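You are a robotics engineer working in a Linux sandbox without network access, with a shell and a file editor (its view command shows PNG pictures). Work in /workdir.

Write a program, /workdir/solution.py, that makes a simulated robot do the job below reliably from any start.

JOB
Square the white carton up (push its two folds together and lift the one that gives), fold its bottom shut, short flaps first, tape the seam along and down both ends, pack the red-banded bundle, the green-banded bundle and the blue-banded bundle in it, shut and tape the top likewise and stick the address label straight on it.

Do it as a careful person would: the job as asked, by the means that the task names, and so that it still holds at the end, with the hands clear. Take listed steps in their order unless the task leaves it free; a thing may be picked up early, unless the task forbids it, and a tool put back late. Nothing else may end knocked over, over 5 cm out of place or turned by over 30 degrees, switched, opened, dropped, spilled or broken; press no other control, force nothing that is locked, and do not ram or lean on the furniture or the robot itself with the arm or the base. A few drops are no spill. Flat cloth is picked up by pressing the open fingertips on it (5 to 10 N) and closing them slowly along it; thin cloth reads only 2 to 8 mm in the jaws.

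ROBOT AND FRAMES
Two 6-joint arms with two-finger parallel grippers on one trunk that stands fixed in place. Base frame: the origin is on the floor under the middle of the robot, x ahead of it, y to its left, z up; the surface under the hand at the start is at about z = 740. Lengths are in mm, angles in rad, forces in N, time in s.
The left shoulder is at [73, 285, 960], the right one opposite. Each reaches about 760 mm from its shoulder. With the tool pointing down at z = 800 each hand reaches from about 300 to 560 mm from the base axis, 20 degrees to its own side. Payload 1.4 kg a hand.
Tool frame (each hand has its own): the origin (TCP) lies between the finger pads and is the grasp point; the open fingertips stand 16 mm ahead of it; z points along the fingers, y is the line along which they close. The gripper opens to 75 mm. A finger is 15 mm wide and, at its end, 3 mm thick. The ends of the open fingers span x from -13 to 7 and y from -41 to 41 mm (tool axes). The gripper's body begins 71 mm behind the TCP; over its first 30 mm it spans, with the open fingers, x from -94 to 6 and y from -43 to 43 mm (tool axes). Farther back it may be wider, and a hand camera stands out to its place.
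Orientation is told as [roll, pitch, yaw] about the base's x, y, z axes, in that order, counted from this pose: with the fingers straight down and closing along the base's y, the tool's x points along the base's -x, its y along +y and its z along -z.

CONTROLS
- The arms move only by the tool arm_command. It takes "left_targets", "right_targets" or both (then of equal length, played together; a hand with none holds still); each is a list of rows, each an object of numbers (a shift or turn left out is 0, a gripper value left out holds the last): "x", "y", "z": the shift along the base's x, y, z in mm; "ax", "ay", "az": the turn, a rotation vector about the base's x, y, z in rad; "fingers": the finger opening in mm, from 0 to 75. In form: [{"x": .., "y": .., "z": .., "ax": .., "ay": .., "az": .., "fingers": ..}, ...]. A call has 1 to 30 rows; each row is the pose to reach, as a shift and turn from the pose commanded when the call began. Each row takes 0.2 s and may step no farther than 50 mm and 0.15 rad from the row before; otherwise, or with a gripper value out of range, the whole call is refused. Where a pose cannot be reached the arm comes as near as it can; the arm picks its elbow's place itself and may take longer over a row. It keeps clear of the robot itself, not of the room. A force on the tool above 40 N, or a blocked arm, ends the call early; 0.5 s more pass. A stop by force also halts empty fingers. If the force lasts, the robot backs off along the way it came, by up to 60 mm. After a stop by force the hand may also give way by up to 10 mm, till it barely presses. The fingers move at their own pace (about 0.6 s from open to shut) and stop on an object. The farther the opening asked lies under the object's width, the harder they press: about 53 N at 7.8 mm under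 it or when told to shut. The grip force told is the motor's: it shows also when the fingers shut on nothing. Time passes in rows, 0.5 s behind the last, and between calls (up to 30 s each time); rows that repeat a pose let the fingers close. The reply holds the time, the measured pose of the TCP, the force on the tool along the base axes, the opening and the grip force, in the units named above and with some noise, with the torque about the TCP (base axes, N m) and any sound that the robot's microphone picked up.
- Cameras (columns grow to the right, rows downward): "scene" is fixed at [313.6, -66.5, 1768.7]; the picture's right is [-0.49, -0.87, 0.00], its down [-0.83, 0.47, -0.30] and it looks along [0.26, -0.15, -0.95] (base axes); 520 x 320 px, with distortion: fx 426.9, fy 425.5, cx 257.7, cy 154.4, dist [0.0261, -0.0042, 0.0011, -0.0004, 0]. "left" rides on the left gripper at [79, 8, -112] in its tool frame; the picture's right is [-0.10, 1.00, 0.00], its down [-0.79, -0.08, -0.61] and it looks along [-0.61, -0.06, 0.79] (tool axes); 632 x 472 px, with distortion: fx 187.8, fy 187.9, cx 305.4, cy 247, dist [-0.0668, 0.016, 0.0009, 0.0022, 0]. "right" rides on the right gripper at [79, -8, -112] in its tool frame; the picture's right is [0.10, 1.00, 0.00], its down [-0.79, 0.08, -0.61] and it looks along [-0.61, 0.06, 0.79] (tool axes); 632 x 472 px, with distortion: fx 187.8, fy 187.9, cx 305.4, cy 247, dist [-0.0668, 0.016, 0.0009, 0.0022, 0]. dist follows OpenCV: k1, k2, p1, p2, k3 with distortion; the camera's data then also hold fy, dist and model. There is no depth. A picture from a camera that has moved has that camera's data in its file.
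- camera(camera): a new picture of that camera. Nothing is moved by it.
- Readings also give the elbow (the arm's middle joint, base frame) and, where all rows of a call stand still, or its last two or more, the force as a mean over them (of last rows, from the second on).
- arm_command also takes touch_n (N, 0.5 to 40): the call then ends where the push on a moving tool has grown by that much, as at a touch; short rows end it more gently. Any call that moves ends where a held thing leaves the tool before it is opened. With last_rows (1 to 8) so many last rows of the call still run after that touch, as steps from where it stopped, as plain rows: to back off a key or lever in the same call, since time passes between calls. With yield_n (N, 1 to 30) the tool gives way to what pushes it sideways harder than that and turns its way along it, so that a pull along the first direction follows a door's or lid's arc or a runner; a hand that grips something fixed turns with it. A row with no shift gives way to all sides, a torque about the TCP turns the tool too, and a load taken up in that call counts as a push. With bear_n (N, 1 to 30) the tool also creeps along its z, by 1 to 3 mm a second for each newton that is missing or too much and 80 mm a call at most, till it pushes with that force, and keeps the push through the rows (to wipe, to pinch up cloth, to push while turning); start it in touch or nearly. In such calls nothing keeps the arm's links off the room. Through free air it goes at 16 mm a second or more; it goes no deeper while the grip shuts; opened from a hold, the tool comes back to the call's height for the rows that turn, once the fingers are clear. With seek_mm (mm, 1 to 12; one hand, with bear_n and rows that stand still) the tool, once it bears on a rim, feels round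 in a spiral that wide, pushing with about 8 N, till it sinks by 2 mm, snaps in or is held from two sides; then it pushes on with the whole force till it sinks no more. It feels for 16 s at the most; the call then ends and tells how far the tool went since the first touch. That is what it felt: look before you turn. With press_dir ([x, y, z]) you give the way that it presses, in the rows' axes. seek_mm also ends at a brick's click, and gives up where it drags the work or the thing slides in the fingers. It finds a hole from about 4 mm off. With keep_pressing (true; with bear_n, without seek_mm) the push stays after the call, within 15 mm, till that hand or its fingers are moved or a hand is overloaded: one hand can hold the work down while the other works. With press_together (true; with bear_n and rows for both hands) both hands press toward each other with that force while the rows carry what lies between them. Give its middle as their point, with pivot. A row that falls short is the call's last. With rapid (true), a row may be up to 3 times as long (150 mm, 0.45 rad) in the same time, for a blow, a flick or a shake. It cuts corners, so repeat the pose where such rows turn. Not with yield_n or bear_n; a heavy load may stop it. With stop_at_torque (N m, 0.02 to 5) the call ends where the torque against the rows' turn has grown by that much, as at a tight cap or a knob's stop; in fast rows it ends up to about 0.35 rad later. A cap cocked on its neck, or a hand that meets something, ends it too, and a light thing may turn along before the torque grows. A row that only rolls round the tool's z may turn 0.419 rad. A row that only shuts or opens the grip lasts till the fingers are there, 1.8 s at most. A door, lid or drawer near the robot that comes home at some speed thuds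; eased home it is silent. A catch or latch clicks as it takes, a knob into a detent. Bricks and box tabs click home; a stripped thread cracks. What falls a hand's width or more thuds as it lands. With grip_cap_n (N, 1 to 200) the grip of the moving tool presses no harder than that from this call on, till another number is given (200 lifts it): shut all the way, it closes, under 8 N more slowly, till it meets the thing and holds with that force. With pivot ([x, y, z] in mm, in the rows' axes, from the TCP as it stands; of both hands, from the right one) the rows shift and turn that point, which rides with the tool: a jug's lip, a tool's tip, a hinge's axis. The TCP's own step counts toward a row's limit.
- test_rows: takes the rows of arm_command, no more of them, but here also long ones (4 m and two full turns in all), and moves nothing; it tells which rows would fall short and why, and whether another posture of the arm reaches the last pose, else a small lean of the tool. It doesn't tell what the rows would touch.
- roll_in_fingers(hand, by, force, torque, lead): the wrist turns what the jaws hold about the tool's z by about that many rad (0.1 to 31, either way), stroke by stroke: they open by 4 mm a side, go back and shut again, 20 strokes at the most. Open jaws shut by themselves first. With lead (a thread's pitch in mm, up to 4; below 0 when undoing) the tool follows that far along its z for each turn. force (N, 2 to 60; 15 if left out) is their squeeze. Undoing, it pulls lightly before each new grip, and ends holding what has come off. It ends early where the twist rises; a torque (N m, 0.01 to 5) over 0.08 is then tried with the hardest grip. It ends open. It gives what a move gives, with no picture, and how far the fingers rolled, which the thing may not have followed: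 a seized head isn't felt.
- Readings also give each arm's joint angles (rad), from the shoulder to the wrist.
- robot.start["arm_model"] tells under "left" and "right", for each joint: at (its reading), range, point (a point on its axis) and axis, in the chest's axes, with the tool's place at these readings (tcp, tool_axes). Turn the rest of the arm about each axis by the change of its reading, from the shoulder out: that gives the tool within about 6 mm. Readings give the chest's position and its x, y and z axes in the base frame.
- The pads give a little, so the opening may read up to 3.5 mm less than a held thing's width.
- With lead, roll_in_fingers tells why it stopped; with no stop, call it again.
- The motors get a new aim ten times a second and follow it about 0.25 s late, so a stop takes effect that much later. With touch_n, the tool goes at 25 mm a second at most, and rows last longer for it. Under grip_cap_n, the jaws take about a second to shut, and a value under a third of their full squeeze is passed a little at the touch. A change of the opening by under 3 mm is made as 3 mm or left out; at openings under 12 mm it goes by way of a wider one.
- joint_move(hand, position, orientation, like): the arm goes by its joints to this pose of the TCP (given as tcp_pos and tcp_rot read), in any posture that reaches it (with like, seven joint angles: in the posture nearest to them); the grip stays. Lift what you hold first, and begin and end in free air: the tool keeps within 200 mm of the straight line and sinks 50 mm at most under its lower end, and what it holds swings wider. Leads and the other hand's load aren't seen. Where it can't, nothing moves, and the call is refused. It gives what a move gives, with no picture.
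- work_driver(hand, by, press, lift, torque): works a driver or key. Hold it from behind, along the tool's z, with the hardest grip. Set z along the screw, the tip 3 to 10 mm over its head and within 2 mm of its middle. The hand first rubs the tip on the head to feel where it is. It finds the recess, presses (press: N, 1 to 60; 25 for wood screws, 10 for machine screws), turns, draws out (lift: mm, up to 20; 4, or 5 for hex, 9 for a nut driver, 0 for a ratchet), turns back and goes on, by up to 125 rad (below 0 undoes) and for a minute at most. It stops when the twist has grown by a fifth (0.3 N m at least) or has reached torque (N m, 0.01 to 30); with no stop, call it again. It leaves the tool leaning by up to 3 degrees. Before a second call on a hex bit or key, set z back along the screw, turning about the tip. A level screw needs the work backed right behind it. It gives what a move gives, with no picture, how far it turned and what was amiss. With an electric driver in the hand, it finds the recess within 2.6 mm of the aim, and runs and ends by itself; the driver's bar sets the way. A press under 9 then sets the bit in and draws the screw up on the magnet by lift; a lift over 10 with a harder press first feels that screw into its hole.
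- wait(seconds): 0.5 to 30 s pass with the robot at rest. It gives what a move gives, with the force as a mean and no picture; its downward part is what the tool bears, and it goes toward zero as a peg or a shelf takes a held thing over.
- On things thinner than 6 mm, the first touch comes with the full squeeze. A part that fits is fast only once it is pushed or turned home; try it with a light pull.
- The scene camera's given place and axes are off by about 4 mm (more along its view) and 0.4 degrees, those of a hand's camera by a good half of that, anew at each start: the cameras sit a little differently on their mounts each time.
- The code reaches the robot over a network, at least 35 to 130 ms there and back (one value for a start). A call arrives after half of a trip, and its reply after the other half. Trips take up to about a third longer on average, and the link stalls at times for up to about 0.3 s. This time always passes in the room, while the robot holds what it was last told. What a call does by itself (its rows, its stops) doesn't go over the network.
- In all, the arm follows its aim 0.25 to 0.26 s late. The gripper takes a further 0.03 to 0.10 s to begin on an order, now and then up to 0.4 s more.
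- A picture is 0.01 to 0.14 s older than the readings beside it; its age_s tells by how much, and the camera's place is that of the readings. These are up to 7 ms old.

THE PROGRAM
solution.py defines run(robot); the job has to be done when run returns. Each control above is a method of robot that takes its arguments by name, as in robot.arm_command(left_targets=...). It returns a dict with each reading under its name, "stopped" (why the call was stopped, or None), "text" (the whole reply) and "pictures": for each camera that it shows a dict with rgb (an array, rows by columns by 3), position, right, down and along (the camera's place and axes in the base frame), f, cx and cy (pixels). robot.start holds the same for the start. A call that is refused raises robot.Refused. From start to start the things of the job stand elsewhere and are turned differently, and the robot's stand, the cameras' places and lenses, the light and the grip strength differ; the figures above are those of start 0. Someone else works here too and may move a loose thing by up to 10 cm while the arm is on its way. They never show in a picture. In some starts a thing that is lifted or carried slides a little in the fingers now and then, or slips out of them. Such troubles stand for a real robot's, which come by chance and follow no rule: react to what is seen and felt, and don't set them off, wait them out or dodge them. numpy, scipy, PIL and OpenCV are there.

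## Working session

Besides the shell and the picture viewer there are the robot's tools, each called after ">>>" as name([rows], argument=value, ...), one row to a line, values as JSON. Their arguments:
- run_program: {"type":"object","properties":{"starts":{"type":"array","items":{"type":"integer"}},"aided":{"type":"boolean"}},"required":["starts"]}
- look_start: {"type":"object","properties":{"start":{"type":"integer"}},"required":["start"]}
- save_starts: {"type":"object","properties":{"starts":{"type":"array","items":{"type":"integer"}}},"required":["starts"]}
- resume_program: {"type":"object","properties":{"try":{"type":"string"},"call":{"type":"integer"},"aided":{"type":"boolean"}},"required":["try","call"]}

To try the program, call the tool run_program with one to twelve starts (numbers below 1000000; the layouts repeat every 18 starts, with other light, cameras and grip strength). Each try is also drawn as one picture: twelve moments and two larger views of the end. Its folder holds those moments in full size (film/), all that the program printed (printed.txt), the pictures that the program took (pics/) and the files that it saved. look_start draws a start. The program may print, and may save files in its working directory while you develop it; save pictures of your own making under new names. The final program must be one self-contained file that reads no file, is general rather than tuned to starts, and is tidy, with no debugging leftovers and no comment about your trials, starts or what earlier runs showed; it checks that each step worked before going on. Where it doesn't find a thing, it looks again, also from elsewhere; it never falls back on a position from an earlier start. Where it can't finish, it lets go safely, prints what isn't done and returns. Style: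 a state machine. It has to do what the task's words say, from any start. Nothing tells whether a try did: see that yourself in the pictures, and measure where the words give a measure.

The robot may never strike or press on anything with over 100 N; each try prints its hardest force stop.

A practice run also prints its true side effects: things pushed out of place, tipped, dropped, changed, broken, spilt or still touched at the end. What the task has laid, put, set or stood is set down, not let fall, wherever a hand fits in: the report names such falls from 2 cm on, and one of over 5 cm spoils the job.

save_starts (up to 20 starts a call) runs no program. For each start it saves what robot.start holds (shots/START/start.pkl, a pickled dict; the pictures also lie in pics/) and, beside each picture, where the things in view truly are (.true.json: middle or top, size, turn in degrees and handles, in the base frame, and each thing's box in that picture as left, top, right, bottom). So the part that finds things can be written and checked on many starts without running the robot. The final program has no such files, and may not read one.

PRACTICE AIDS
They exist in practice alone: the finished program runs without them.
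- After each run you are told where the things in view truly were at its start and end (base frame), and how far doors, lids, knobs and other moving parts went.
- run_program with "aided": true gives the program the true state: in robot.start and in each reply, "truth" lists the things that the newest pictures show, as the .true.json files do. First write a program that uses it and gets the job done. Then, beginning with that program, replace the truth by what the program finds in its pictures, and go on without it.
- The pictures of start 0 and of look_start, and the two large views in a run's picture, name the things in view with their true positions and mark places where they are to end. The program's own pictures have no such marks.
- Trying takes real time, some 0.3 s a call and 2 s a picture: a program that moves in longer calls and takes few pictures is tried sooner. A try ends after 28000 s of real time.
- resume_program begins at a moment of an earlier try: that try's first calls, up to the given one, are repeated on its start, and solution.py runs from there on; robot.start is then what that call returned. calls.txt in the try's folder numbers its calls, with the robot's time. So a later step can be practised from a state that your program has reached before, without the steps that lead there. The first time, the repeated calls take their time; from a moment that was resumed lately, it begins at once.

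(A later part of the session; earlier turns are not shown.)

>>> run_program(starts=[228,229,230,231,232,233,234,235,236,237], aided=false)

```text
start 228: the program ran to its end; ended at 1743 s after 861 calls; force stops 0; side effects: none; picture: runs/127_start228/film.png
truly, at the start (base frame, mm): red-banded bundle middle [666.0, -38.0, 757.0], turned -79.0 degrees; white carton inside top [321.0, -184.0, 818.0], turned -121.0 degrees; green-banded bundle middle [521.0, -51.0, 757.0], turned 118.0 degrees; blue-banded bundle middle [588.0, -323.0, 757.0], turned 115.0 degrees; address label middle [741.0, -181.0, 815.0], turned -140.0 degrees; white carton back wall middle [282.0, -335.0, 751.0], turned to 178.0 degrees (shut 90.0, open 0.0); white carton back bottom flap middle [206.0, -289.0, 751.0], turned to 0.0 degrees (shut 90.0, open 0.0); white carton front bottom flap middle [284.0, -161.0, 742.0], turned to 0.0 degrees (shut 90.0, open 0.0); white carton right wall middle [264.0, -365.0, 744.0], turned to 2.0 degrees (shut 90.0, open 0.0); white carton left wall middle [378.0, -177.0, 748.0], turned to 2.0 degrees (shut 90.0, open 0.0); white carton left bottom flap middle [305.0, -133.0, 748.0], turned to 0.0 degrees (shut 90.0, open 0.0); white carton back top flap middle [358.0, -381.0, 751.0], turned to 0.0 degrees (shut 90.0, open 0.0); white carton front top flap middle [436.0, -253.0, 742.0], turned to 0.0 degrees (shut 90.0, open 0.0); white carton left top flap middle [450.0, -220.0, 748.0], turned to 0.0 degrees (shut 90.0, open 0.0); red tape gun middle [193.0, -541.0, 769.0], turned -36.0 degrees
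truly, at the end (base frame, mm): white carton middle [473.0, -241.0, 792.0], turned 110.0 degrees; address label middle [741.0, -181.0, 815.0], turned -140.0 degrees; red tape gun middle [195.0, -543.0, 769.0], turned -34.0 degrees; white carton front top flap middle [509.0, -228.0, 843.0], turned to 90.0 degrees (shut 90.0, open 0.0); white carton left top flap middle [567.0, -282.0, 839.0], turned to 89.7 degrees (shut 90.0, open 0.0)
truly, parts that move: white carton back wall turns from 90 (shut) to 0 (open) degrees: 178 at the start, 45 to 178 on the way, 92.6 at the end; white carton back bottom flap turns from 90 (shut) to 0 (open) degrees: 0 at the start, -9.3 to 90.3 on the way, 90 at the end; white carton front bottom flap turns from 90 (shut) to 0 (open) degrees: 0 at the start, -1.5 to 90 on the way, 90 at the end; white carton right wall turns from 90 (shut) to 0 (open) degrees: 2 at the start, 2 to 135 on the way, 87.4 at the end; white carton left wall turns from 90 (shut) to 0 (open) degrees: 2 at the start, 2 to 135 on the way, 87.4 at the end; white carton left bottom flap turns from 90 (shut) to 0 (open) degrees: 0 at the start, -5.3 to 101.6 on the way, 89.7 at the end; white carton back top flap turns from 90 (shut) to 0 (open) degrees: 0 at the start, -1.4 to 90.3 on the way, 89.7 at the end; white carton front top flap turns from 90 (shut) to 0 (open) degrees: 0 at the start, -7.3 to 90.3 on the way, 90 at the end
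shelve: a move was cut short: stopped in row 25 (right hand): the arm was blocked (hand on something outside); the commanded pose is now the measured one
reach_label: the carton is not to be seen
reach_label: the carton is not to be seen
reach_label: the carton is not to be seen
reach_label: the carton is not to be seen
reach_label: the carton is not to be seen
reach_label: the carton is not to be seen
Not done: sticking the label on

start 229: the program ran to its end; ended at 1810 s after 903 calls; force stops 0; side effects: none; picture: runs/127_start229/film.png
truly, at the start (base frame, mm): red-banded bundle middle [554.0, -24.0, 757.0], turned 110.0 degrees; white carton inside top [300.0, -204.0, 818.0], turned -134.0 degrees; green-banded bundle middle [442.0, -66.0, 757.0], turned -23.0 degrees; blue-banded bundle middle [532.0, -218.0, 757.0], turned 125.0 degrees; address label middle [667.0, -176.0, 815.0], turned -138.0 degrees; white carton left wall middle [357.0, -209.0, 748.0], turned to 2.0 degrees (shut 90.0, open 0.0); white carton left top flap middle [418.0, -268.0, 748.0], turned to 0.0 degrees (shut 90.0, open 0.0); white carton front top flap middle [397.0, -296.0, 742.0], turned to 0.0 degrees (shut 90.0, open 0.0); white carton left bottom flap middle [296.0, -150.0, 748.0], turned to 0.0 degrees (shut 90.0, open 0.0); white carton front bottom flap middle [269.0, -173.0, 742.0], turned to 0.0 degrees (shut 90.0, open 0.0); white carton back wall middle [229.0, -342.0, 751.0], turned to 178.0 degrees (shut 90.0, open 0.0); white carton back top flap middle [292.0, -404.0, 751.0], turned to 0.0 degrees (shut 90.0, open 0.0); white carton back bottom flap middle [165.0, -281.0, 751.0], turned to 0.0 degrees (shut 90.0, open 0.0);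 carton leaflet middle [522.0, -499.0, 873.0], turned -136.0 degrees; label feeder middle [685.0, -195.0, 777.0], turned -138.0 degrees; red tape gun middle [121.0, -594.0, 769.0], turned -29.0 degrees
truly, at the end (base frame, mm): white carton middle [350.0, -252.0, 792.0], turned 86.0 degrees; address label middle [399.0, -254.0, 845.0], turned 177.0 degrees; white carton left top flap middle [422.0, -333.0, 839.0], turned to 89.7 degrees (shut 90.0, open 0.0); white carton front top flap middle [388.0, -255.0, 843.0], turned to 90.0 degrees (shut 90.0, open 0.0); white carton left wall middle [419.0, -371.0, 792.0], turned to 91.4 degrees (shut 90.0, open 0.0); white carton back top flap middle [465.0, -264.0, 843.0], turned to 89.7 degrees (shut 90.0, open 0.0); carton leaflet middle [522.0, -499.0, 873.0], turned -136.0 degrees; white carton right top flap middle [430.0, -186.0, 839.0], turned to 89.7 degrees (shut 90.0, open 0.0); red tape gun middle [124.0, -596.0, 769.0], turned -28.0 degrees; white carton back wall middle [503.0, -266.0, 792.0], turned to 88.6 degrees (shut 90.0, open 0.0)
truly, parts that move: white carton left wall turns from 90 (shut) to 0 (open) degrees: 2 at the start, 2 to 135 on the way, 91.4 at the end; white carton left top flap turns from 90 (shut) to 0 (open) degrees: 0 at the start, 0 to 97.8 on the way, 89.7 at the end; white carton front top flap turns from 90 (shut) to 0 (open) degrees: 0 at the start, 0 to 90.3 on the way, 90 at the end; white carton left bottom flap turns from 90 (shut) to 0 (open) degrees: 0 at the start, -5.9 to 103.5 on the way, 89.7 at the end; white carton front bottom flap turns from 90 (shut) to 0 (open) degrees: 0 at the start, -1.6 to 90 on the way, 90 at the end; white carton back wall turns from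 90 (shut) to 0 (open) degrees: 178 at the start, 45 to 178 on the way, 88.6 at the end; white carton back top flap turns from 90 (shut) to 0 (open) degrees: 0 at the start, -3.6 to 90 on the way, 89.7 at the end; white carton back bottom flap turns from 90 (shut) to 0 (open) degrees: 0 at the start, -6.1 to 90.3 on the way, 90 at the end
pack: the carton is not where it was
The carton is packed, taped and labelled.

start 230: the program ran to its end; ended at 1535 s after 743 calls; force stops 0; side effects: none; picture: runs/127_start230/film.png
truly, at the start (base frame, mm): red-banded bundle middle [593.0, 50.0, 757.0], turned -37.0 degrees; white carton inside top [280.0, -216.0, 818.0], turned -135.0 degrees; green-banded bundle middle [368.0, -28.0, 757.0], turned -131.0 degrees; blue-banded bundle middle [453.0, -84.0, 757.0], turned 21.0 degrees; address label middle [590.0, -110.0, 815.0], turned -135.0 degrees; white carton left bottom flap middle [276.0, -163.0, 748.0], turned to 0.0 degrees (shut 90.0, open 0.0); white carton front bottom flap middle [248.0, -185.0, 742.0], turned to 0.0 degrees (shut 90.0, open 0.0); white carton left wall middle [336.0, -223.0, 748.0], turned to 2.0 degrees (shut 90.0, open 0.0); white carton back wall middle [205.0, -354.0, 751.0], turned to 178.0 degrees (shut 90.0, open 0.0); white carton left top flap middle [396.0, -283.0, 748.0], turned to 0.0 degrees (shut 90.0, open 0.0); white carton front top flap middle [374.0, -310.0, 742.0], turned to 0.0 degrees (shut 90.0, open 0.0); white carton back bottom flap middle [142.0, -291.0, 751.0], turned to 0.0 degrees (shut 90.0, open 0.0); white carton back top flap middle [268.0, -416.0, 751.0], turned to 0.0 degrees (shut 90.0, open 0.0); carton leaflet middle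 [505.0, -547.0, 873.0], turned -135.0 degrees; label feeder middle [609.0, -128.0, 777.0], turned -135.0 degrees; red tape gun middle [30.0, -548.0, 769.0], turned -35.0 degrees
truly, at the end (base frame, mm): white carton middle [338.0, -249.0, 792.0], turned 87.0 degrees; address label middle [384.0, -246.0, 845.0], turned 177.0 degrees; white carton left top flap middle [409.0, -323.0, 839.0], turned to 89.7 degrees (shut 90.0, open 0.0); white carton front top flap middle [376.0, -251.0, 843.0], turned to 90.0 degrees (shut 90.0, open 0.0); white carton left wall middle [409.0, -361.0, 792.0], turned to 87.4 degrees (shut 90.0, open 0.0); white carton back top flap middle [453.0, -248.0, 843.0], turned to 89.8 degrees (shut 90.0, open 0.0); carton leaflet middle [505.0, -547.0, 873.0], turned -135.0 degrees; white carton right top flap middle [420.0, -176.0, 839.0], turned to 89.7 degrees (shut 90.0, open 0.0); white carton back wall middle [491.0, -250.0, 792.0], turned to 92.6 degrees (shut 90.0, open 0.0); red tape gun middle [32.0, -554.0, 769.0], turned -34.0 degrees
truly, parts that move: white carton left bottom flap turns from 90 (shut) to 0 (open) degrees: 0 at the start, -5.4 to 98.9 on the way, 89.7 at the end; white carton front bottom flap turns from 90 (shut) to 0 (open) degrees: 0 at the start, -2.3 to 90 on the way, 90 at the end; white carton left wall turns from 90 (shut) to 0 (open) degrees: 2 at the start, 2 to 135 on the way, 87.4 at the end; white carton back wall turns from 90 (shut) to 0 (open) degrees: 178 at the start, 45 to 178 on the way, 92.6 at the end; white carton left top flap turns from 90 (shut) to 0 (open) degrees: 0 at the start, 0 to 98.6 on the way, 89.7 at the end; white carton front top flap turns from 90 (shut) to 0 (open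) degrees: 0 at the start, -7.6 to 90.3 on the way, 90 at the end; white carton back bottom flap turns from 90 (shut) to 0 (open) degrees: 0 at the start, -4 to 90.3 on the way, 90 at the end; white carton back top flap turns from 90 (shut) to 0 (open) degrees: 0 at the start, -2.5 to 90 on the way, 89.8 at the end
The carton is packed, taped and labelled.

start 231: the program ran to its end; ended at 1522 s after 795 calls; force stops 0; side effects: none; picture: runs/127_start231/film.png
truly, at the start (base frame, mm): red-banded bundle middle [480.0, 35.0, 757.0], turned 9.0 degrees; white carton inside top [315.0, -251.0, 818.0], turned -135.0 degrees; green-banded bundle middle [403.0, -64.0, 757.0], turned -131.0 degrees; blue-banded bundle middle [527.0, -207.0, 757.0], turned 146.0 degrees; address label middle [626.0, -145.0, 815.0], turned -135.0 degrees; white carton front bottom flap middle [284.0, -220.0, 742.0], turned to 0.0 degrees (shut 90.0, open 0.0); white carton left bottom flap middle [311.0, -198.0, 748.0], turned to 0.0 degrees (shut 90.0, open 0.0); white carton back bottom flap middle [178.0, -326.0, 751.0], turned to 0.0 degrees (shut 90.0, open 0.0); white carton back wall middle [240.0, -389.0, 751.0], turned to 178.0 degrees (shut 90.0, open 0.0); white carton left wall middle [371.0, -258.0, 748.0], turned to 2.0 degrees (shut 90.0, open 0.0); white carton front top flap middle [409.0, -346.0, 742.0], turned to 0.0 degrees (shut 90.0, open 0.0); white carton back top flap middle [303.0, -452.0, 751.0], turned to 0.0 degrees (shut 90.0, open 0.0); white carton left top flap middle [431.0, -318.0, 748.0], turned to 0.0 degrees (shut 90.0, open 0.0); red tape gun middle [66.0, -583.0, 769.0], turned -35.0 degrees; carton leaflet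 middle [540.0, -582.0, 873.0], turned -135.0 degrees; label feeder middle [644.0, -163.0, 777.0], turned -135.0 degrees
truly, at the end (base frame, mm): white carton middle [326.0, -260.0, 793.0], turned 83.0 degrees; address label middle [365.0, -263.0, 846.0], turned 173.0 degrees; white carton left top flap middle [392.0, -339.0, 839.0], turned to 89.7 degrees (shut 90.0, open 0.0); white carton front top flap middle [364.0, -264.0, 843.0], turned to 89.9 degrees (shut 90.0, open 0.0); white carton left wall middle [389.0, -377.0, 792.0], turned to 87.4 degrees (shut 90.0, open 0.0); white carton back top flap middle [442.0, -268.0, 843.0], turned to 89.5 degrees (shut 90.0, open 0.0); white carton right top flap middle [414.0, -193.0, 839.0], turned to 89.7 degrees (shut 90.0, open 0.0); carton leaflet middle [540.0, -582.0, 873.0], turned -135.0 degrees; white carton back wall middle [479.0, -272.0, 792.0], turned to 92.6 degrees (shut 90.0, open 0.0); red tape gun middle [65.0, -586.0, 769.0], turned -34.0 degrees
truly, parts that move: white carton front bottom flap turns from 90 (shut) to 0 (open) degrees: 0 at the start, -1.5 to 90 on the way, 89.9 at the end; white carton left bottom flap turns from 90 (shut) to 0 (open) degrees: 0 at the start, -5.5 to 101.6 on the way, 89.7 at the end; white carton back bottom flap turns from 90 (shut) to 0 (open) degrees: 0 at the start, -5.3 to 90.1 on the way, 89.9 at the end; white carton back wall turns from 90 (shut) to 0 (open) degrees: 178 at the start, 45 to 178 on the way, 92.6 at the end; white carton left wall turns from 90 (shut) to 0 (open) degrees: 2 at the start, 2 to 135 on the way, 87.4 at the end; white carton front top flap turns from 90 (shut) to 0 (open) degrees: 0 at the start, -1.8 to 90.3 on the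 way, 89.9 at the end; white carton back top flap turns from 90 (shut) to 0 (open) degrees: 0 at the start, -4.8 to 90 on the way, 89.5 at the end; white carton left top flap turns from 90 (shut) to 0 (open) degrees: 0 at the start, 0 to 98.5 on the way, 89.7 at the end
The carton is packed, taped and labelled.

start 232: the program ran to its end; ended at 1576 s after 803 calls; force stops 0; side effects: none; picture: runs/127_start232/film.png
truly, at the start (base frame, mm): white carton middle [331.0, -301.0, 742.0], turned -124.0 degrees; red-banded bundle middle [580.0, -15.0, 757.0], turned 122.0 degrees; white carton inside top [294.0, -276.0, 818.0], turned -124.0 degrees; green-banded bundle middle [369.0, -58.0, 757.0], turned -133.0 degrees; blue-banded bundle middle [483.0, -144.0, 757.0], turned -157.0 degrees; address label middle [680.0, -128.0, 815.0], turned -164.0 degrees; white carton left bottom flap middle [280.0, -224.0, 748.0], turned to 0.0 degrees (shut 90.0, open 0.0); white carton left wall middle [350.0, -272.0, 748.0], turned to 2.0 degrees (shut 90.0, open 0.0); white carton front bottom flap middle [257.0, -251.0, 742.0], turned to 0.0 degrees (shut 90.0, open 0.0); white carton left top flap middle [421.0, -319.0, 748.0], turned to 0.0 degrees (shut 90.0, open 0.0); white carton front top flap middle [404.0, -350.0, 742.0], turned to 0.0 degrees (shut 90.0, open 0.0); white carton back bottom flap middle [173.0, -375.0, 751.0], turned to 0.0 degrees (shut 90.0, open 0.0); white carton back wall middle [247.0, -425.0, 751.0], turned to 178.0 degrees (shut 90.0, open 0.0); white carton right bottom flap middle [157.0, -407.0, 744.0], turned to -0.0 degrees (shut 90.0, open 0.0); white carton back top flap middle [320.0, -475.0,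 751.0], turned to 0.0 degrees (shut 90.0, open 0.0); white carton right wall middle [227.0, -454.0, 744.0], turned to 2.0 degrees (shut 90.0, open 0.0)
truly, at the end (base frame, mm): white carton middle [355.0, -264.0, 792.0], turned 64.0 degrees; address label middle [401.0, -287.0, 845.0], turned 155.0 degrees; white carton left top flap middle [392.0, -360.0, 839.0], turned to 89.7 degrees (shut 90.0, open 0.0); white carton front top flap middle [389.0, -281.0, 843.0], turned to 90.0 degrees (shut 90.0, open 0.0); white carton left wall middle [377.0, -395.0, 792.0], turned to 87.4 degrees (shut 90.0, open 0.0); white carton back top flap middle [462.0, -308.0, 843.0], turned to 90.0 degrees (shut 90.0, open 0.0); carton leaflet middle [491.0, -555.0, 873.0], turned -133.0 degrees; white carton right top flap middle [459.0, -229.0, 839.0], turned to 89.7 degrees (shut 90.0, open 0.0); white carton back wall middle [496.0, -325.0, 792.0], turned to 92.6 degrees (shut 90.0, open 0.0); red tape gun middle [70.0, -582.0, 769.0], turned -40.0 degrees
truly, parts that move: white carton left bottom flap turns from 90 (shut) to 0 (open) degrees: 0 at the start, -5.2 to 99.7 on the way, 89.7 at the end; white carton left wall turns from 90 (shut) to 0 (open) degrees: 2 at the start, 2 to 135 on the way, 87.4 at the end; white carton front bottom flap turns from 90 (shut) to 0 (open) degrees: 0 at the start, -1.9 to 90.3 on the way, 90 at the end; white carton left top flap turns from 90 (shut) to 0 (open) degrees: 0 at the start, 0 to 98.4 on the way, 89.7 at the end; white carton front top flap turns from 90 (shut) to 0 (open) degrees: 0 at the start, -0.4 to 90.3 on the way, 90 at the end; white carton back bottom flap turns from 90 (shut) to 0 (open) degrees: 0 at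 the start, -4.1 to 90.3 on the way, 90 at the end; white carton back wall turns from 90 (shut) to 0 (open) degrees: 178 at the start, 45 to 178 on the way, 92.6 at the end; white carton right bottom flap turns from 90 (shut) to 0 (open) degrees: -0 at the start, -0 to 101 on the way, 89.7 at the end
stand_up: the carton's flap was not gripped
The carton is packed, taped and labelled.

start 233: the program ran to its end; ended at 1697 s after 825 calls; force stops 0; side effects: none; picture: runs/127_start233/film.png
truly, at the start (base frame, mm): white carton middle [388.0, -292.0, 742.0], turned -117.0 degrees; red-banded bundle middle [671.0, -99.0, 757.0], turned 14.0 degrees; white carton inside top [348.0, -271.0, 818.0], turned -117.0 degrees; green-banded bundle middle [536.0, -51.0, 757.0], turned 14.0 degrees; blue-banded bundle middle [632.0, -246.0, 757.0], turned -13.0 degrees; address label middle [773.0, -175.0, 815.0], turned -120.0 degrees; white carton left bottom flap middle [329.0, -221.0, 748.0], turned to 0.0 degrees (shut 90.0, open 0.0); white carton front bottom flap middle [309.0, -251.0, 742.0], turned to 0.0 degrees (shut 90.0, open 0.0); white carton left wall middle [404.0, -260.0, 748.0], turned to 2.0 degrees (shut 90.0, open 0.0); white carton back bottom flap middle [240.0, -384.0, 751.0], turned to 0.0 degrees (shut 90.0, open 0.0); white carton left top flap middle [480.0, -299.0, 748.0], turned to 0.0 degrees (shut 90.0, open 0.0); white carton back wall middle [319.0, -425.0, 751.0], turned to 178.0 degrees (shut 90.0, open 0.0); white carton front top flap middle [467.0, -332.0, 742.0], turned to 0.0 degrees (shut 90.0, open 0.0); white carton right bottom flap middle [228.0, -417.0, 744.0], turned to -0.0 degrees (shut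 90.0, open 0.0); white carton back top flap middle [398.0, -466.0, 751.0], turned to 0.0 degrees (shut 90.0, open 0.0); carton leaflet middle [643.0, -530.0, 873.0], turned -140.0 degrees
truly, at the end (base frame, mm): white carton middle [535.0, -308.0, 792.0], turned 149.0 degrees; address label middle [773.0, -175.0, 815.0], turned -120.0 degrees; white carton front top flap middle [555.0, -275.0, 843.0], turned to 90.1 degrees (shut 90.0, open 0.0); red tape gun middle [242.0, -656.0, 769.0], turned -43.0 degrees; white carton right top flap middle [509.0, -201.0, 839.0], turned to 89.8 degrees (shut 90.0, open 0.0)
truly, parts that move: white carton left bottom flap turns from 90 (shut) to 0 (open) degrees: 0 at the start, -5.3 to 103.3 on the way, 89.7 at the end; white carton front bottom flap turns from 90 (shut) to 0 (open) degrees: 0 at the start, -1.6 to 90.1 on the way, 90 at the end; white carton left wall turns from 90 (shut) to 0 (open) degrees: 2 at the start, 2 to 135 on the way, 87.4 at the end; white carton back bottom flap turns from 90 (shut) to 0 (open) degrees: 0 at the start, -4.8 to 90.3 on the way, 90 at the end; white carton left top flap turns from 90 (shut) to 0 (open) degrees: 0 at the start, 0 to 98.4 on the way, 89.8 at the end; white carton back wall turns from 90 (shut) to 0 (open) degrees: 178 at the start, 45 to 178 on the way, 92.6 at the end; white carton front top flap turns from 90 (shut) to 0 (open) degrees: 0 at the start, 0 to 90.3 on the way, 90.1 at the end; white carton right bottom flap turns from 90 (shut) to 0 (open) degrees: -0 at the start, -0 to 105.7 on the way, 89.7 at the end
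reach_label: the carton is not to be seen
reach_label: the carton is not to be seen
reach_label: the carton is not to be seen
reach_label: the carton is not to be seen
reach_label: the carton is not to be seen
reach_label: the carton is not to be seen
Not done: sticking the label on

start 234: the program ran to its end; ended at 1638 s after 823 calls; force stops 0; side effects: none; picture: runs/127_start234/film.png
truly, at the start (base frame, mm): red-banded bundle middle [694.0, -12.0, 757.0], turned -123.0 degrees; white carton inside top [479.0, -303.0, 818.0], turned -173.0 degrees; green-banded bundle middle [444.0, -148.0, 757.0], turned -157.0 degrees; blue-banded bundle middle [647.0, -138.0, 757.0], turned 94.0 degrees; address label middle [766.0, -201.0, 815.0], turned -109.0 degrees; white carton back bottom flap middle [325.0, -278.0, 751.0], turned to 0.0 degrees (shut 90.0, open 0.0); white carton right bottom flap middle [291.0, -287.0, 744.0], turned to -0.0 degrees (shut 90.0, open 0.0); white carton back wall middle [336.0, -367.0, 751.0], turned to 178.0 degrees (shut 90.0, open 0.0); white carton right wall middle [301.0, -371.0, 744.0], turned to 2.0 degrees (shut 90.0, open 0.0); white carton right top flap middle [312.0, -455.0, 744.0], turned to -0.0 degrees (shut 90.0, open 0.0); white carton back top flap middle [348.0, -455.0, 751.0], turned to 0.0 degrees (shut 90.0, open 0.0); white carton front bottom flap middle [474.0, -259.0, 742.0], turned to 0.0 degrees (shut 90.0, open 0.0); white carton left bottom flap middle [509.0, -259.0, 748.0], turned to 0.0 degrees (shut 90.0, open 0.0); white carton left wall middle [520.0, -343.0, 748.0], turned to 2.0 degrees (shut 90.0, open 0.0); white carton front top flap middle [496.0, -436.0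, 742.0], turned to 0.0 degrees (shut 90.0, open 0.0); white carton left top flap middle [531.0, -427.0, 748.0], turned to 0.0 degrees (shut 90.0, open 0.0)
truly, at the end (base frame, mm): white carton middle [330.0, -241.0, 792.0], turned 71.0 degrees; address label middle [434.0, -251.0, 845.0], turned -11.0 degrees; white carton left top flap middle [378.0, -332.0, 839.0], turned to 89.7 degrees (shut 90.0, open 0.0); white carton front top flap middle [366.0, -253.0, 843.0], turned to 90.0 degrees (shut 90.0, open 0.0); white carton left wall middle [368.0, -368.0, 792.0], turned to 87.4 degrees (shut 90.0, open 0.0); white carton back top flap middle [441.0, -272.0, 843.0], turned to 89.6 degrees (shut 90.0, open 0.0); white carton right top flap middle [428.0, -193.0, 839.0], turned to 89.7 degrees (shut 90.0, open 0.0); white carton back wall middle [477.0, -284.0, 792.0], turned to 92.6 degrees (shut 90.0, open 0.0); red tape gun middle [218.0, -665.0, 769.0], turned -17.0 degrees
truly, parts that move: white carton back bottom flap turns from 90 (shut) to 0 (open) degrees: 0 at the start, -4.8 to 90.2 on the way, 90 at the end; white carton right bottom flap turns from 90 (shut) to 0 (open) degrees: -0 at the start, -0 to 101.7 on the way, 89.7 at the end; white carton back wall turns from 90 (shut) to 0 (open) degrees: 178 at the start, 45 to 178 on the way, 92.6 at the end; white carton right wall turns from 90 (shut) to 0 (open) degrees: 2 at the start, 2 to 135 on the way, 87.4 at the end; white carton right top flap turns from 90 (shut) to 0 (open) degrees: -0 at the start, -0 to 97.5 on the way, 89.7 at the end; white carton back top flap turns from 90 (shut) to 0 (open) degrees: 0 at the start, -2.4 to 89.8 on the way, 89.6 at the end; white carton front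 bottom flap turns from 90 (shut) to 0 (open) degrees: 0 at the start, -1.5 to 90 on the way, 90 at the end; white carton left bottom flap turns from 90 (shut) to 0 (open) degrees: 0 at the start, -5.2 to 100.2 on the way, 89.7 at the end
square_up: a move was cut short: stopped in row 8 (left hand): the arm was blocked (hand on something outside); the commanded pose is now the measured one
square_up: a move was cut short: stopped in row 8 (left hand): the arm was blocked (hand on something outside); the commanded pose is now the measured one
square_up: a move was cut short: stopped in row 8 (left hand): the arm was blocked (hand on something outside); the commanded pose is now the measured one
stick_label: the label is not to be seen in the hand
The label is stuck on, but it does not lie straight on the lid.
The carton is packed, taped and labelled.

start 235: the program ran to its end; ended at 1328 s after 702 calls; force stops 0; side effects: none; picture: runs/127_start235/film.png
truly, at the start (base frame, mm): red-banded bundle middle [689.0, 39.0, 757.0], turned 144.0 degrees; white carton inside top [359.0, -190.0, 818.0], turned -107.0 degrees; green-banded bundle middle [497.0, -15.0, 757.0], turned 33.0 degrees; blue-banded bundle middle [592.0, -75.0, 757.0], turned -135.0 degrees; address label middle [763.0, -82.0, 815.0], turned -155.0 degrees; white carton left bottom flap middle [331.0, -145.0, 748.0], turned to 0.0 degrees (shut 90.0, open 0.0); white carton front bottom flap middle [317.0, -177.0, 742.0], turned to 0.0 degrees (shut 90.0, open 0.0); white carton left wall middle [412.0, -169.0, 748.0], turned to 2.0 degrees (shut 90.0, open 0.0); white carton left top flap middle [494.0, -193.0, 748.0], turned to 0.0 degrees (shut 90.0, open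 0.0); white carton back bottom flap middle [274.0, -321.0, 751.0], turned to 0.0 degrees (shut 90.0, open 0.0); white carton front top flap middle [487.0, -228.0, 742.0], turned to 0.0 degrees (shut 90.0, open 0.0); white carton back wall middle [359.0, -346.0, 751.0], turned to 178.0 degrees (shut 90.0, open 0.0); white carton back top flap middle [444.0, -372.0, 751.0], turned to 0.0 degrees (shut 90.0, open 0.0); carton leaflet middle [647.0, -493.0, 873.0], turned -129.0 degrees; red tape gun middle [199.0, -571.0, 769.0], turned -15.0 degrees
truly, at the end (base frame, mm): white carton middle [399.0, -203.0, 792.0], turned 70.0 degrees; address label middle [446.0, -219.0, 845.0], turned 161.0 degrees; white carton left top flap middle [445.0, -295.0, 839.0], turned to 89.7 degrees (shut 90.0, open 0.0); white carton left wall middle [434.0, -331.0, 792.0], turned to 87.4 degrees (shut 90.0, open 0.0); red tape gun middle [197.0, -572.0, 769.0], turned -13.0 degrees; white carton front top flap middle [435.0, -216.0, 843.0], turned to 89.9 degrees (shut 90.0, open 0.0); white carton back top flap middle [509.0, -237.0, 843.0], turned to 89.8 degrees (shut 90.0, open 0.0)
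truly, parts that move: white carton left bottom flap turns from 90 (shut) to 0 (open) degrees: 0 at the start, -5.3 to 102.9 on the way, 89.7 at the end; white carton front bottom flap turns from 90 (shut) to 0 (open) degrees: 0 at the start, -1.5 to 90 on the way, 90 at the end; white carton left wall turns from 90 (shut) to 0 (open) degrees: 2 at the start, 2 to 135 on the way, 87.4 at the end; white carton left top flap turns from 90 (shut) to 0 (open) degrees: 0 at the start, 0 to 99.4 on the way, 89.7 at the end; white carton back bottom flap turns from 90 (shut) to 0 (open) degrees: 0 at the start, -4.3 to 90.1 on the way, 90 at the end; white carton front top flap turns from 90 (shut) to 0 (open) degrees: 0 at the start, -8.2 to 90.3 on the way, 89.9 at the end; white carton back wall turns from 90 (shut) to 0 (open) degrees: 178 at the start, 45 to 178 on the way, 92.6 at the end; white carton back top flap turns from 90 (shut) to 0 (open) degrees: 0 at the start, -2.5 to 90.1 on the way, 89.8 at the end
The carton is packed, taped and labelled.

start 236: the program ran to its end; ended at 1645 s after 892 calls; force stops 0; side effects: none; picture: runs/127_start236/film.png
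truly, at the start (base frame, mm): red-banded bundle middle [573.0, 25.0, 757.0], turned 38.0 degrees; white carton inside top [370.0, -274.0, 818.0], turned -159.0 degrees; green-banded bundle middle [546.0, -172.0, 757.0], turned -129.0 degrees; blue-banded bundle middle [599.0, -281.0, 757.0], turned 128.0 degrees; address label middle [667.0, -33.0, 815.0], turned -127.0 degrees; white carton back bottom flap middle [214.0, -285.0, 751.0], turned to 0.0 degrees (shut 90.0, open 0.0); white carton front bottom flap middle [354.0, -232.0, 742.0], turned to 0.0 degrees (shut 90.0, open 0.0); white carton back wall middle [245.0, -368.0, 751.0], turned to 178.0 degrees (shut 90.0, open 0.0); white carton left bottom flap middle [388.0, -224.0, 748.0], turned to 0.0 degrees (shut 90.0, open 0.0); white carton right bottom flap middle [183.0, -301.0, 744.0], turned to -0.0 degrees (shut 90.0, open 0.0); white carton left wall middle [418.0, -303.0, 748.0], turned to 2.0 degrees (shut 90.0, open 0.0); white carton back top flap middle [277.0, -451.0, 751.0], turned to 0.0 degrees (shut 90.0, open 0.0); white carton front top flap middle [417.0, -399.0, 742.0], turned to 0.0 degrees (shut 90.0, open 0.0); white carton left top flap middle [448.0, -382.0, 748.0], turned to 0.0 degrees (shut 90.0, open 0.0); red tape gun middle [200.0, -585.0, 769.0], turned -48.0 degrees
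truly, at the end (base frame, mm): white carton middle [383.0, -184.0, 792.0], turned 89.0 degrees; address label middle [427.0, -188.0, 845.0], turned 180.0 degrees; white carton left top flap middle [460.0, -260.0, 839.0], turned to 89.8 degrees (shut 90.0, open 0.0); white carton left wall middle [458.0, -298.0, 792.0], turned to 91.1 degrees (shut 90.0, open 0.0); white carton front top flap middle [421.0, -185.0, 843.0], turned to 90.1 degrees (shut 90.0, open 0.0); red tape gun middle [209.0, -595.0, 769.0], turned -46.0 degrees; white carton back top flap middle [498.0, -188.0, 843.0], turned to 89.7 degrees (shut 90.0, open 0.0)
truly, parts that move: white carton back bottom flap turns from 90 (shut) to 0 (open) degrees: 0 at the start, -3 to 90.2 on the way, 90 at the end; white carton front bottom flap turns from 90 (shut) to 0 (open) degrees: 0 at the start, -2.2 to 90 on the way, 89.9 at the end; white carton back wall turns from 90 (shut) to 0 (open) degrees: 178 at the start, 45 to 178 on the way, 88.9 at the end; white carton left bottom flap turns from 90 (shut) to 0 (open) degrees: 0 at the start, -5.6 to 102.2 on the way, 89.7 at the end; white carton right bottom flap turns from 90 (shut) to 0 (open) degrees: -0 at the start, -0 to 105.1 on the way, 89.7 at the end; white carton left wall turns from 90 (shut) to 0 (open) degrees: 2 at the start, 2 to 135 on the way, 91.1 at the end; white carton back top flap turns from 90 (shut) to 0 (open) degrees: 0 at the start, -5.5 to 90.1 on the way, 89.7 at the end; white carton front top flap turns from 90 (shut) to 0 (open) degrees: 0 at the start, -2.1 to 90.3 on the way, 90.1 at the end
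shelve: the blue-banded bundle is not where it was
The carton is packed, taped and labelled.

start 237: the program ran to its end; ended at 1367 s after 695 calls; force stops 0; side effects: none; picture: runs/127_start237/film.png
truly, at the start (base frame, mm): white carton middle [305.0, -297.0, 742.0], turned -97.0 degrees; red-banded bundle middle [530.0, 49.0, 757.0], turned 23.0 degrees; white carton inside top [260.0, -292.0, 818.0], turned -97.0 degrees; green-banded bundle middle [372.0, -62.0, 757.0], turned -128.0 degrees; blue-banded bundle middle [519.0, -120.0, 757.0], turned -28.0 degrees; address label middle [632.0, -172.0, 815.0], turned -129.0 degrees; white carton left wall middle [309.0, -262.0, 748.0], turned to 2.0 degrees (shut 90.0, open 0.0); white carton back wall middle [287.0, -446.0, 751.0], turned to 178.0 degrees (shut 90.0, open 0.0); white carton front top flap middle [393.0, -308.0, 742.0], turned to 0.0 degrees (shut 90.0, open 0.0); white carton left top flap middle [393.0, -272.0, 748.0], turned to 0.0 degrees (shut 90.0, open 0.0); white carton front bottom flap middle [216.0, -286.0, 742.0], turned to 0.0 degrees (shut 90.0, open 0.0); white carton back top flap middle [375.0, -457.0, 751.0], turned to 0.0 degrees (shut 90.0, open 0.0); white carton left bottom flap middle [225.0, -252.0, 748.0], turned to 0.0 degrees (shut 90.0, open 0.0); white carton back bottom flap middle [198.0, -435.0, 751.0], turned to 0.0 degrees (shut 90.0, open 0.0); carton leaflet middle [597.0, -544.0, 873.0], turned -139.0 degrees; red tape gun middle [63.0, -574.0, 769.0], turned -25.0 degrees
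truly, at the end (base frame, mm): white carton middle [314.0, -290.0, 793.0], turned 79.0 degrees; address label middle [354.0, -299.0, 845.0], turned 169.0 degrees; white carton left top flap middle [376.0, -376.0, 839.0], turned to 89.7 degrees (shut 90.0, open 0.0); white carton front top flap middle [352.0, -297.0, 843.0], turned to 89.9 degrees (shut 90.0, open 0.0); white carton back top flap middle [428.0, -309.0, 843.0], turned to 89.8 degrees (shut 90.0, open 0.0); white carton left wall middle [369.0, -413.0, 792.0], turned to 89.0 degrees (shut 90.0, open 0.0); white carton right top flap middle [405.0, -231.0, 839.0], turned to 89.7 degrees (shut 90.0, open 0.0); white carton back wall middle [466.0, -317.0, 792.0], turned to 91.0 degrees (shut 90.0, open 0.0); white carton right wall middle [411.0, -194.0, 792.0], turned to 89.0 degrees (shut 90.0, open 0.0); carton leaflet middle [597.0, -544.0, 873.0], turned -139.0 degrees; red tape gun middle [62.0, -573.0, 769.0], turned -24.0 degrees
truly, parts that move: white carton left wall turns from 90 (shut) to 0 (open) degrees: 2 at the start, 2 to 135 on the way, 89 at the end; white carton back wall turns from 90 (shut) to 0 (open) degrees: 178 at the start, 45 to 178 on the way, 91 at the end; white carton front top flap turns from 90 (shut) to 0 (open) degrees: 0 at the start, -0.7 to 90.3 on the way, 89.9 at the end; white carton left top flap turns from 90 (shut) to 0 (open) degrees: 0 at the start, 0 to 94.1 on the way, 89.7 at the end; white carton front bottom flap turns from 90 (shut) to 0 (open) degrees: 0 at the start, -1.5 to 90 on the way, 90 at the end; white carton back top flap turns from 90 (shut) to 0 (open) degrees: 0 at the start, -2.6 to 90.3 on the way, 89.8 at the end; white carton left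 bottom flap turns from 90 (shut) to 0 (open) degrees: 0 at the start, -5.3 to 98.8 on the way, 89.7 at the end; white carton back bottom flap turns from 90 (shut) to 0 (open) degrees: 0 at the start, -4.1 to 90.2 on the way, 90 at the end
The carton is packed, taped and labelled.
```

```bash
cd /workdir; cat src/o_label.py | head -220; grep -n "def find_carton" -A70 src/j_stand.py
```

```text
# ---------------------------------------------------------------- the label

def curl(angle, line=-19):
    """Tips the label's far end down about one of the lines where it bends most."""
    return Pose(line * Y, about(X, -np.asarray(angle) * DEG)) @ Pose(-line * Y)


def label_holds():
    """Tool poses, in the label's frame, that pinch its free end from ahead or from a side."""
    headings, spins = grid(span(90, 15) * DEG, (0, math.pi)).T
    aside = np.sin(headings)[:, None]
    return placed(23 * aside * X - (43 + 3 * np.abs(aside)) * Y, about(Z, headings) @ axes(Y, y=Z) @ about(Z, spins),
                  TIP - 3 * X)


LABEL_HOLDS = label_holds()
LABEL_PLACES = stack([Pose([0, y, BOARD], about(Z, yaw * DEG)) for y, yaw in grid((-31, 31), (-90, 90))])    # on the lid
LABEL_BALLS = np.insert(grid(span(32, 32), span(51, 34), (0, -22)), 3, 9, 1)
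THIRDS = np.digitize(LABEL.points[:, 1], (-19, 19))
DROOPING = LABEL[THIRDS == 0] + LABEL[THIRDS == 1].at(curl(14)) + LABEL[THIRDS == 2].at(curl(14) @ curl(4, 19))


def taking_path(hold, angle):
    """The tool, in the label's frame: looking at it, before it, round its free end, and having drawn it off."""
    grip, ahead = curl(angle) @ hold + -24 * math.sin(angle * DEG) * Z, hold.R[..., 2]
    return stack([grip + (55 * Z - 45 * ahead), grip + -35 * ahead, grip, grip + [0, -45, 75], grip + [0, -55, 110]])


def laying_path(hold, angle):
    """The tool, in the frame of the label's place: sinking so that its far edge stays put, and drawn back."""
    down = curl(angle) @ hold
    return stack([down + [0, y, z] for y, z in ((18, 64), (18, 43), (8, 30), (2, 15), (0, 4))]
                 + [down + (8 * Z - 45 * hold.R[..., 2])])


def plan_taking(job, arm, poses):
    """For each of some poses of the carton and each hold: the best score of taking the label, and its angle."""
    angles = np.array([15, 5, 25])
    paths = job.label @ stack([taking_path(LABEL_HOLDS, angle) for angle in angles])
    score = job.rate(arm, paths, opening=30, touching=True, ignore=('arm', 'carton', 'label sheet'))
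    centres, radii = arm.balls(arm.reach(paths)[0], 30)
    room = np.array([(Block(pose, 2 * (HALF + BOARD)).distance(centres) - radii).min(-1) for pose in poses])
    score = np.minimum(np.minimum(score, room / 25).min(2), 0.8) - np.abs(angles - 14)[:, None] / 300
    return score.max(1), angles[score.argmax(1)]


def plan_laying(job, arm, poses, holds):
    """For each of some poses of the carton and each hold: the best score of laying the label, its place and angle."""
    own, ways = job.carton.at(Pose()), grid(range(len(LABEL_PLACES.p)), (25, 19, 32))
    paths = stack([own.lid @ LABEL_PLACES[int(k)] @ laying_path(holds, angle)[[0, -2, -1]] for k, angle in ways])
    tools = poses[:, None, None, None] @ paths
    score = job.rate(arm, tools, opening=12, load=NO_LOAD, ignore=('arm', 'carton'))
    helper = job.other(arm).base    # the other hand is to press just ahead of these fingers
    barred = np.maximum(norm(tools.at(70 * Z) - helper) - 620, 0) / 400
    barred += 0.5 * np.maximum((tools.R[..., 2] * unit(tools.p - helper)).sum(-1) - 0.3, 0)
    score = (np.minimum(np.minimum(score, hand_room(own, paths, 12) / 6), 0.8) - barred).min(2)
    score -= np.abs(ways[:, 1:] - 25) / 300
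    return score.max(1), ways[score.argmax(1)]


def plan_label(job, poses):
    """For each of some poses of the carton: the best score of labelling it, the arm, its hold and angle."""
    plans = []
    for arm in job.arms:
        taking, angles = plan_taking(job, arm, poses)
        scores = np.minimum(taking, plan_laying(job, arm, poses, LABEL_HOLDS)[0]) - np.abs(LABEL_HOLDS.p[:, 0]) / 400
        plans.append([(score.max(), arm, LABEL_HOLDS[score.argmax()], angle[score.argmax()])
                      for score, angle in zip(scores, angles)])
    return [max(pair, key=lambda plan: plan[0]) for pair in zip(*plans)]


def find_label(job):
    """Looks for the label where it was last, and then all over the table."""
    shot = job.look_from(job.right, job.label.at(LABEL.points[::3]), (200, 330), 0.65)
    pose = locate_label([shot], job.label, 125) or locate_label(overview(job), job.label, (300, 360))
    if not pose:
        raise Failed('the label is not on its feeder')
    job.note_label(pose)


def choose_slide(job):
    """The carton's path and the tools' poses for sliding it to where it is best labelled; None if it may stay."""
    now = plan_label(job, stack([job.carton.pose]))[0][0]
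    if now > 0.5:
        return None
    changes = grid(np.arange(-200, 1, 40), np.arange(-200, 51, 50), (-50, -25, 0, 25))
    slides = [(change, *plan_slide(job, slid(job.carton.pose, change))) for change in changes]
    slides = [slide for slide in slides if slide[1] > 0.15] or slides[:1]
    goals = stack([path[-1] for _, _, path, _ in slides])
    later = np.min([[plan[0] for plan in plan_label(job, slid(goals, (off, 0, 0)))] for off in (0, 15)], 0)
    scores = [min(score, ease + 0.35) - norm(change * [1, 1, 3]) / 1500 for score, (change, ease, *_) in zip(later, slides)]
    best = int(np.argmax(scores))
    job.trace('slide', round(now, 2), len(slides), slides[best][:2], later[best])
    return slides[best][2:] if scores[best] > now + 0.1 and slides[best][1] > 0.15 else None


def reach_label(job):
    """Slides the carton aside, if it is in the way of fetching the label or the hand would not get round to it."""
    job.rest(job.left)
    find_label(job)
    find_carton(job)
    slide = choose_slide(job)
    if not slide:
        return take_label
    carry_between(job, *slide)
    return reach_label


def take_label(job):
    """Pinches the label's free end and draws it off the feeder."""
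    score, arm, hold, angle = plan_label(job, stack([job.carton.pose]))[0]
    job.trace(score, arm.name, hold.p, hold.R[:, 1], angle)
    if score < 0:
        raise Failed('no hand gets the label to the carton')
    path = taking_path(hold, angle)
    job.rest(job.other(arm))
    job.travel(arm, job.label @ path[0], 30, margin=12)
    pose, part = locate([job.shot(arm)], LABEL, job.label, 24, 8, 6, rise=6)
    if part < 0.45:
        raise Failed('the label is not where it was')
    job.move(arm, pose @ path[1], speed=80)
    job.settle(arm, 1)
    job.move(arm, pose @ path[2], speed=40)
    if norm(lag(arm)) > 9 or job.grip(arm, 0) > 1.5:
        job.grip(arm, 30)
        job.move(arm, pose @ path[1], speed=40)
        raise Failed('the fingers do not get round the label')
    job.follow({arm: [Step(pose @ one) for one in path[3:]]}, 50)
    job.forget('label sheet')
    job.label_hold = arm, hold
    return stick_label


def pressing_poses(job, arm, spots):
    """The score of pressing on some spots with the shut fingertips, and the tool's poses there."""
    turns = TURNS[TURNS[:, 2, 2] < -0.55]
    poses = placed(spots[:, None], turns, TIP)
    score = job.rate(arm, join(poses, poses + 30 * Z), opening=0, touching=True).min(0)
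    best = (np.minimum(score, 0.6) - 0.4 * turns[:, 2, 2]).argmax()
    return score[best], poses[:, best]


def aim_label(job, arm, hold):
    """Holds the label over its place, by what the other hand sees. Gives that place and the way down to it."""
    number, angle = plan_laying(job, arm, stack([job.carton.pose]), stack([hold]))[1][0, 0]
    place, eye = LABEL_PLACES[int(number)], job.other(arm)
    arm.hold(hold, LABEL_BALLS)
    job.travel(arm, job.carton.lid @ place @ laying_path(hold, angle)[0], margin=10, pace=0.7)
    arm.hold()
    points, last, lost = (arm.aim.pose @ hold.inverse()).at(DROOPING.points[::3]), None, False
    for attempt in range(5):
        job.settle(arm, 1)
        shot = job.shot(eye) if last else job.look_from(eye, points, (150, 240), 0.85, attempt > 0)
        carton, seen = sight_carton(job, shot, 120 if lost else 30, rise=4), locate_held(shot, DROOPING, hold, 4, arm)
        job.trace('aim', carton is not None, seen and (seen.p - hold.p, turn_of(seen.R @ hold.R.T) / DEG))
        if carton and seen:
            hold, last = seen, carton.lid @ place @ laying_path(seen, angle)
            shift, turned = arm.true_pose().gap(last[0])
            if shift < 4 and turned < 2.5 * DEG:
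                return carton.lid @ place, last
            job.move(arm, last[0], speed=60)
        else:
            last, lost = None, attempt > 0 and not carton
    raise Failed('the label is not to be seen in the hand')


def stick_label(job):
    """Lays the label on the lid; the other hand holds it there while the fingers come away from its glue."""
    arm, hold = job.label_hold
    helper = job.other(arm)
    place, path = aim_label(job, arm, hold)
    with suppress(Failed):
        job.follow({arm: [Step(pose) for pose in path[:-1]]}, 40)
        job.settle(arm, 5, 1)
        score, (press,) = pressing_poses(job, helper, place.at([[0, 26, 0]]))
        job.trace('laid', score, press.R[:, 2])
        if score > 0:
            job.travel(helper, press + 35 * Z, 0, margin=8)
            job.follow({helper: [Step(press), Step(press, -8 * Z)]}, 50)
    job.grip(arm, 12)
    job.label_hold, job.label_place = None, job.carton.lid.inverse() @ place
    job.move(arm, path[-1], speed=30)
    job.trace('released')
    job.follow({helper: [Step(helper.aim.pose), Step(helper.aim.pose + 50 * Z)]}, 80)
    return press_label


def review_label(job):
    """Finds out whether the label is on the carton already, still on its feeder, or in the hand."""
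    if job.label_place:
        return press_label
    shot = job.look_from(job.other(job.label_hold[0]), job.label.at(LABEL.points[::3]), (200, 380), 0.55)
    if not locate_label([shot], job.label, 30):
        return stick_label
    job.label_hold = None
    return reach_label


def see_label(job, arm):
    """The label's pose on the lid."""
    for attempt in range(3):
        place = job.carton.lid @ job.label_place
        shot = job.look_from(arm, place.at(LABEL.points[::3]), (170, 260), 0.85, attempt > 0)
        carton = sight_carton(job, shot, 120 if attempt > 1 else 30, rise=4)
        if carton:
            pose, part = locate([shot], LABEL, carton.lid @ job.label_place, 18, 12, 4)
            job.trace('label', part, (carton.lid.inverse() @ pose).p, yaw_of(carton.lid.inverse() @ pose) / DEG)
            if part > 0.4:
                return carton.lid.inverse() @ pose
    raise Failed('the label is not to be seen on the carton')


def press_label(job):
    """Presses the label on all over, and sees that it lies straight and wholly on the lid."""
    spots = grid((-25, 0, 25), (40, 0, -40), [0])
    arm = max(job.arms, key=lambda one: one.reach(placed((job.carton.lid @ job.label_place).p, READ_UPRIGHT, TIP))[1])
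    job.rest(job.other(arm))
    label = see_label(job, arm)
27:def find_carton(job, loose=(), guesses=({},), along=None):
28-    """Looks for the carton from one place above it after another, till two pictures agree.
29-
30-    Along is an axis of the carton; looking along it shows best how the boards beside it lean.
31-    """
32-    seen, reach = {}, 45
33-    for number in range(6):
34-        corners, pose = carton_corners(job.carton), job.carton.pose
35-        corners = corners[corners[:, 2] > corners[:, 2].max() - 85]
36-        if along is None or number > 3:
37-            shot = job.look_from(job.right, corners, (210, 340) if reach < 100 else (290, 400), 0.65, number > 0)
38-        else:
39-            way = pose.R @ along * np.sign(pose.local(job.right.base) @ along)
40-            shot = job.look_from(job.right, corners, (250, 360), 0.93, number > 0, unit(Z + 0.85 * way))
41-        found = sight_carton(job, shot, reach, loose, guesses=guesses)
42-        for earlier, other in seen.items() if found else ():
43-            if norm(carton_corners(found) - carton_corners(other)).max() < 14:
44-                job.carton_views = earlier, shot
45-                both = (fit_carton(job.carton_views, one, loose) for one in (found, other))
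46-                job.note_carton(max(both, key=lambda one: one[1])[0])
47-                return job.carton
48-        seen, reach = (seen | {shot: found}, 45) if found else (seen, 130)
49-    raise Failed('the carton is not to be seen')
50-
51-
52-def glance(job, arm):
53-    """The carton as an arm sees it from where it stands, so that the arm's errors there drop out."""
54-    return sight_carton(job, job.shot(arm), 30, rise=4) or job.carton
55-
56-
57-def hover(job, arm, pose, fingers, eye=None):
58-    """Brings a hand to a pose that is given by a function of the carton, and gives the carton as seen then."""
59-    job.travel(arm, pose(job.carton), fingers)
60-    carton = glance(job, eye or arm)
61-    job.move(arm, pose(carton))
62-    job.settle(arm, 1.5)
63-    return carton
64-
65-
66-def hand_room(carton, poses, opening, ignore=()):
67-    """How far the hand keeps from the carton at each of the tool poses."""
68-    balls = hand_balls(opening)
69-    centres = poses.at(balls[:, :3])
70-    return np.min([(part.distance(centres) - balls[:, 3]).min(-1) for name, part in carton.blocks().items()
71-                   if not name.startswith(ignore)], 0)
72-
73-
74-def flap_pinches(side):
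75-    """Tool poses, in a flap's frame, that take it by the free edge."""
76-    turns = np.concatenate([about(Z, span(72, 8) * DEG) @ axes(-Y, y=s * Z) for s in (1, -1)])
77-    return join(*(placed([x, FLAP - 10, BOARD / 2], turns, [-3, 0, 4]) for x in span(half_width(side) - 21, 18)))
78-
79-
80-def pinches(carton, end):
81-    """Tool poses, in the carton's frame, that take one of the flaps at one of its ends."""
82-    return join(*(carton.at(Pose()).flap(side, end) @ flap_pinches(side) for side in SIDES))
83-
84-
85-def drawn_off(grips):
86-    """Pinches of a flap, in the carton's frame, drawn back clear of its edge."""
87-    return grips + 45 * unit(np.sign(grips.p[..., 2:]) * Z - grips.R[..., 2])
88-
89-
90-def plan_carry(job, carton, end, goals, worth):
91-    """The score, the arm, the pinch at one end and the goal that serve best to carry the carton."""
92-    grips, options = pinches(carton, end), []
93-    room = np.minimum(hand_room(carton.at(Pose()), grips, 24) / 10, 1 - 0.2 * (np.abs(grips.p[:, 0]) > 95))
94-    grips, room = grips[room > 0.25], room[room > 0.25]
95-    for arm in job.arms:
96-        ease = dict(opening=24, touching=True, ignore=('arm', 'carton'))
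97-        first = np.min([room] + [job.rate(arm, carton.pose @ tools, **ease) for tools in (grips, drawn_off(grips))], 0)
```

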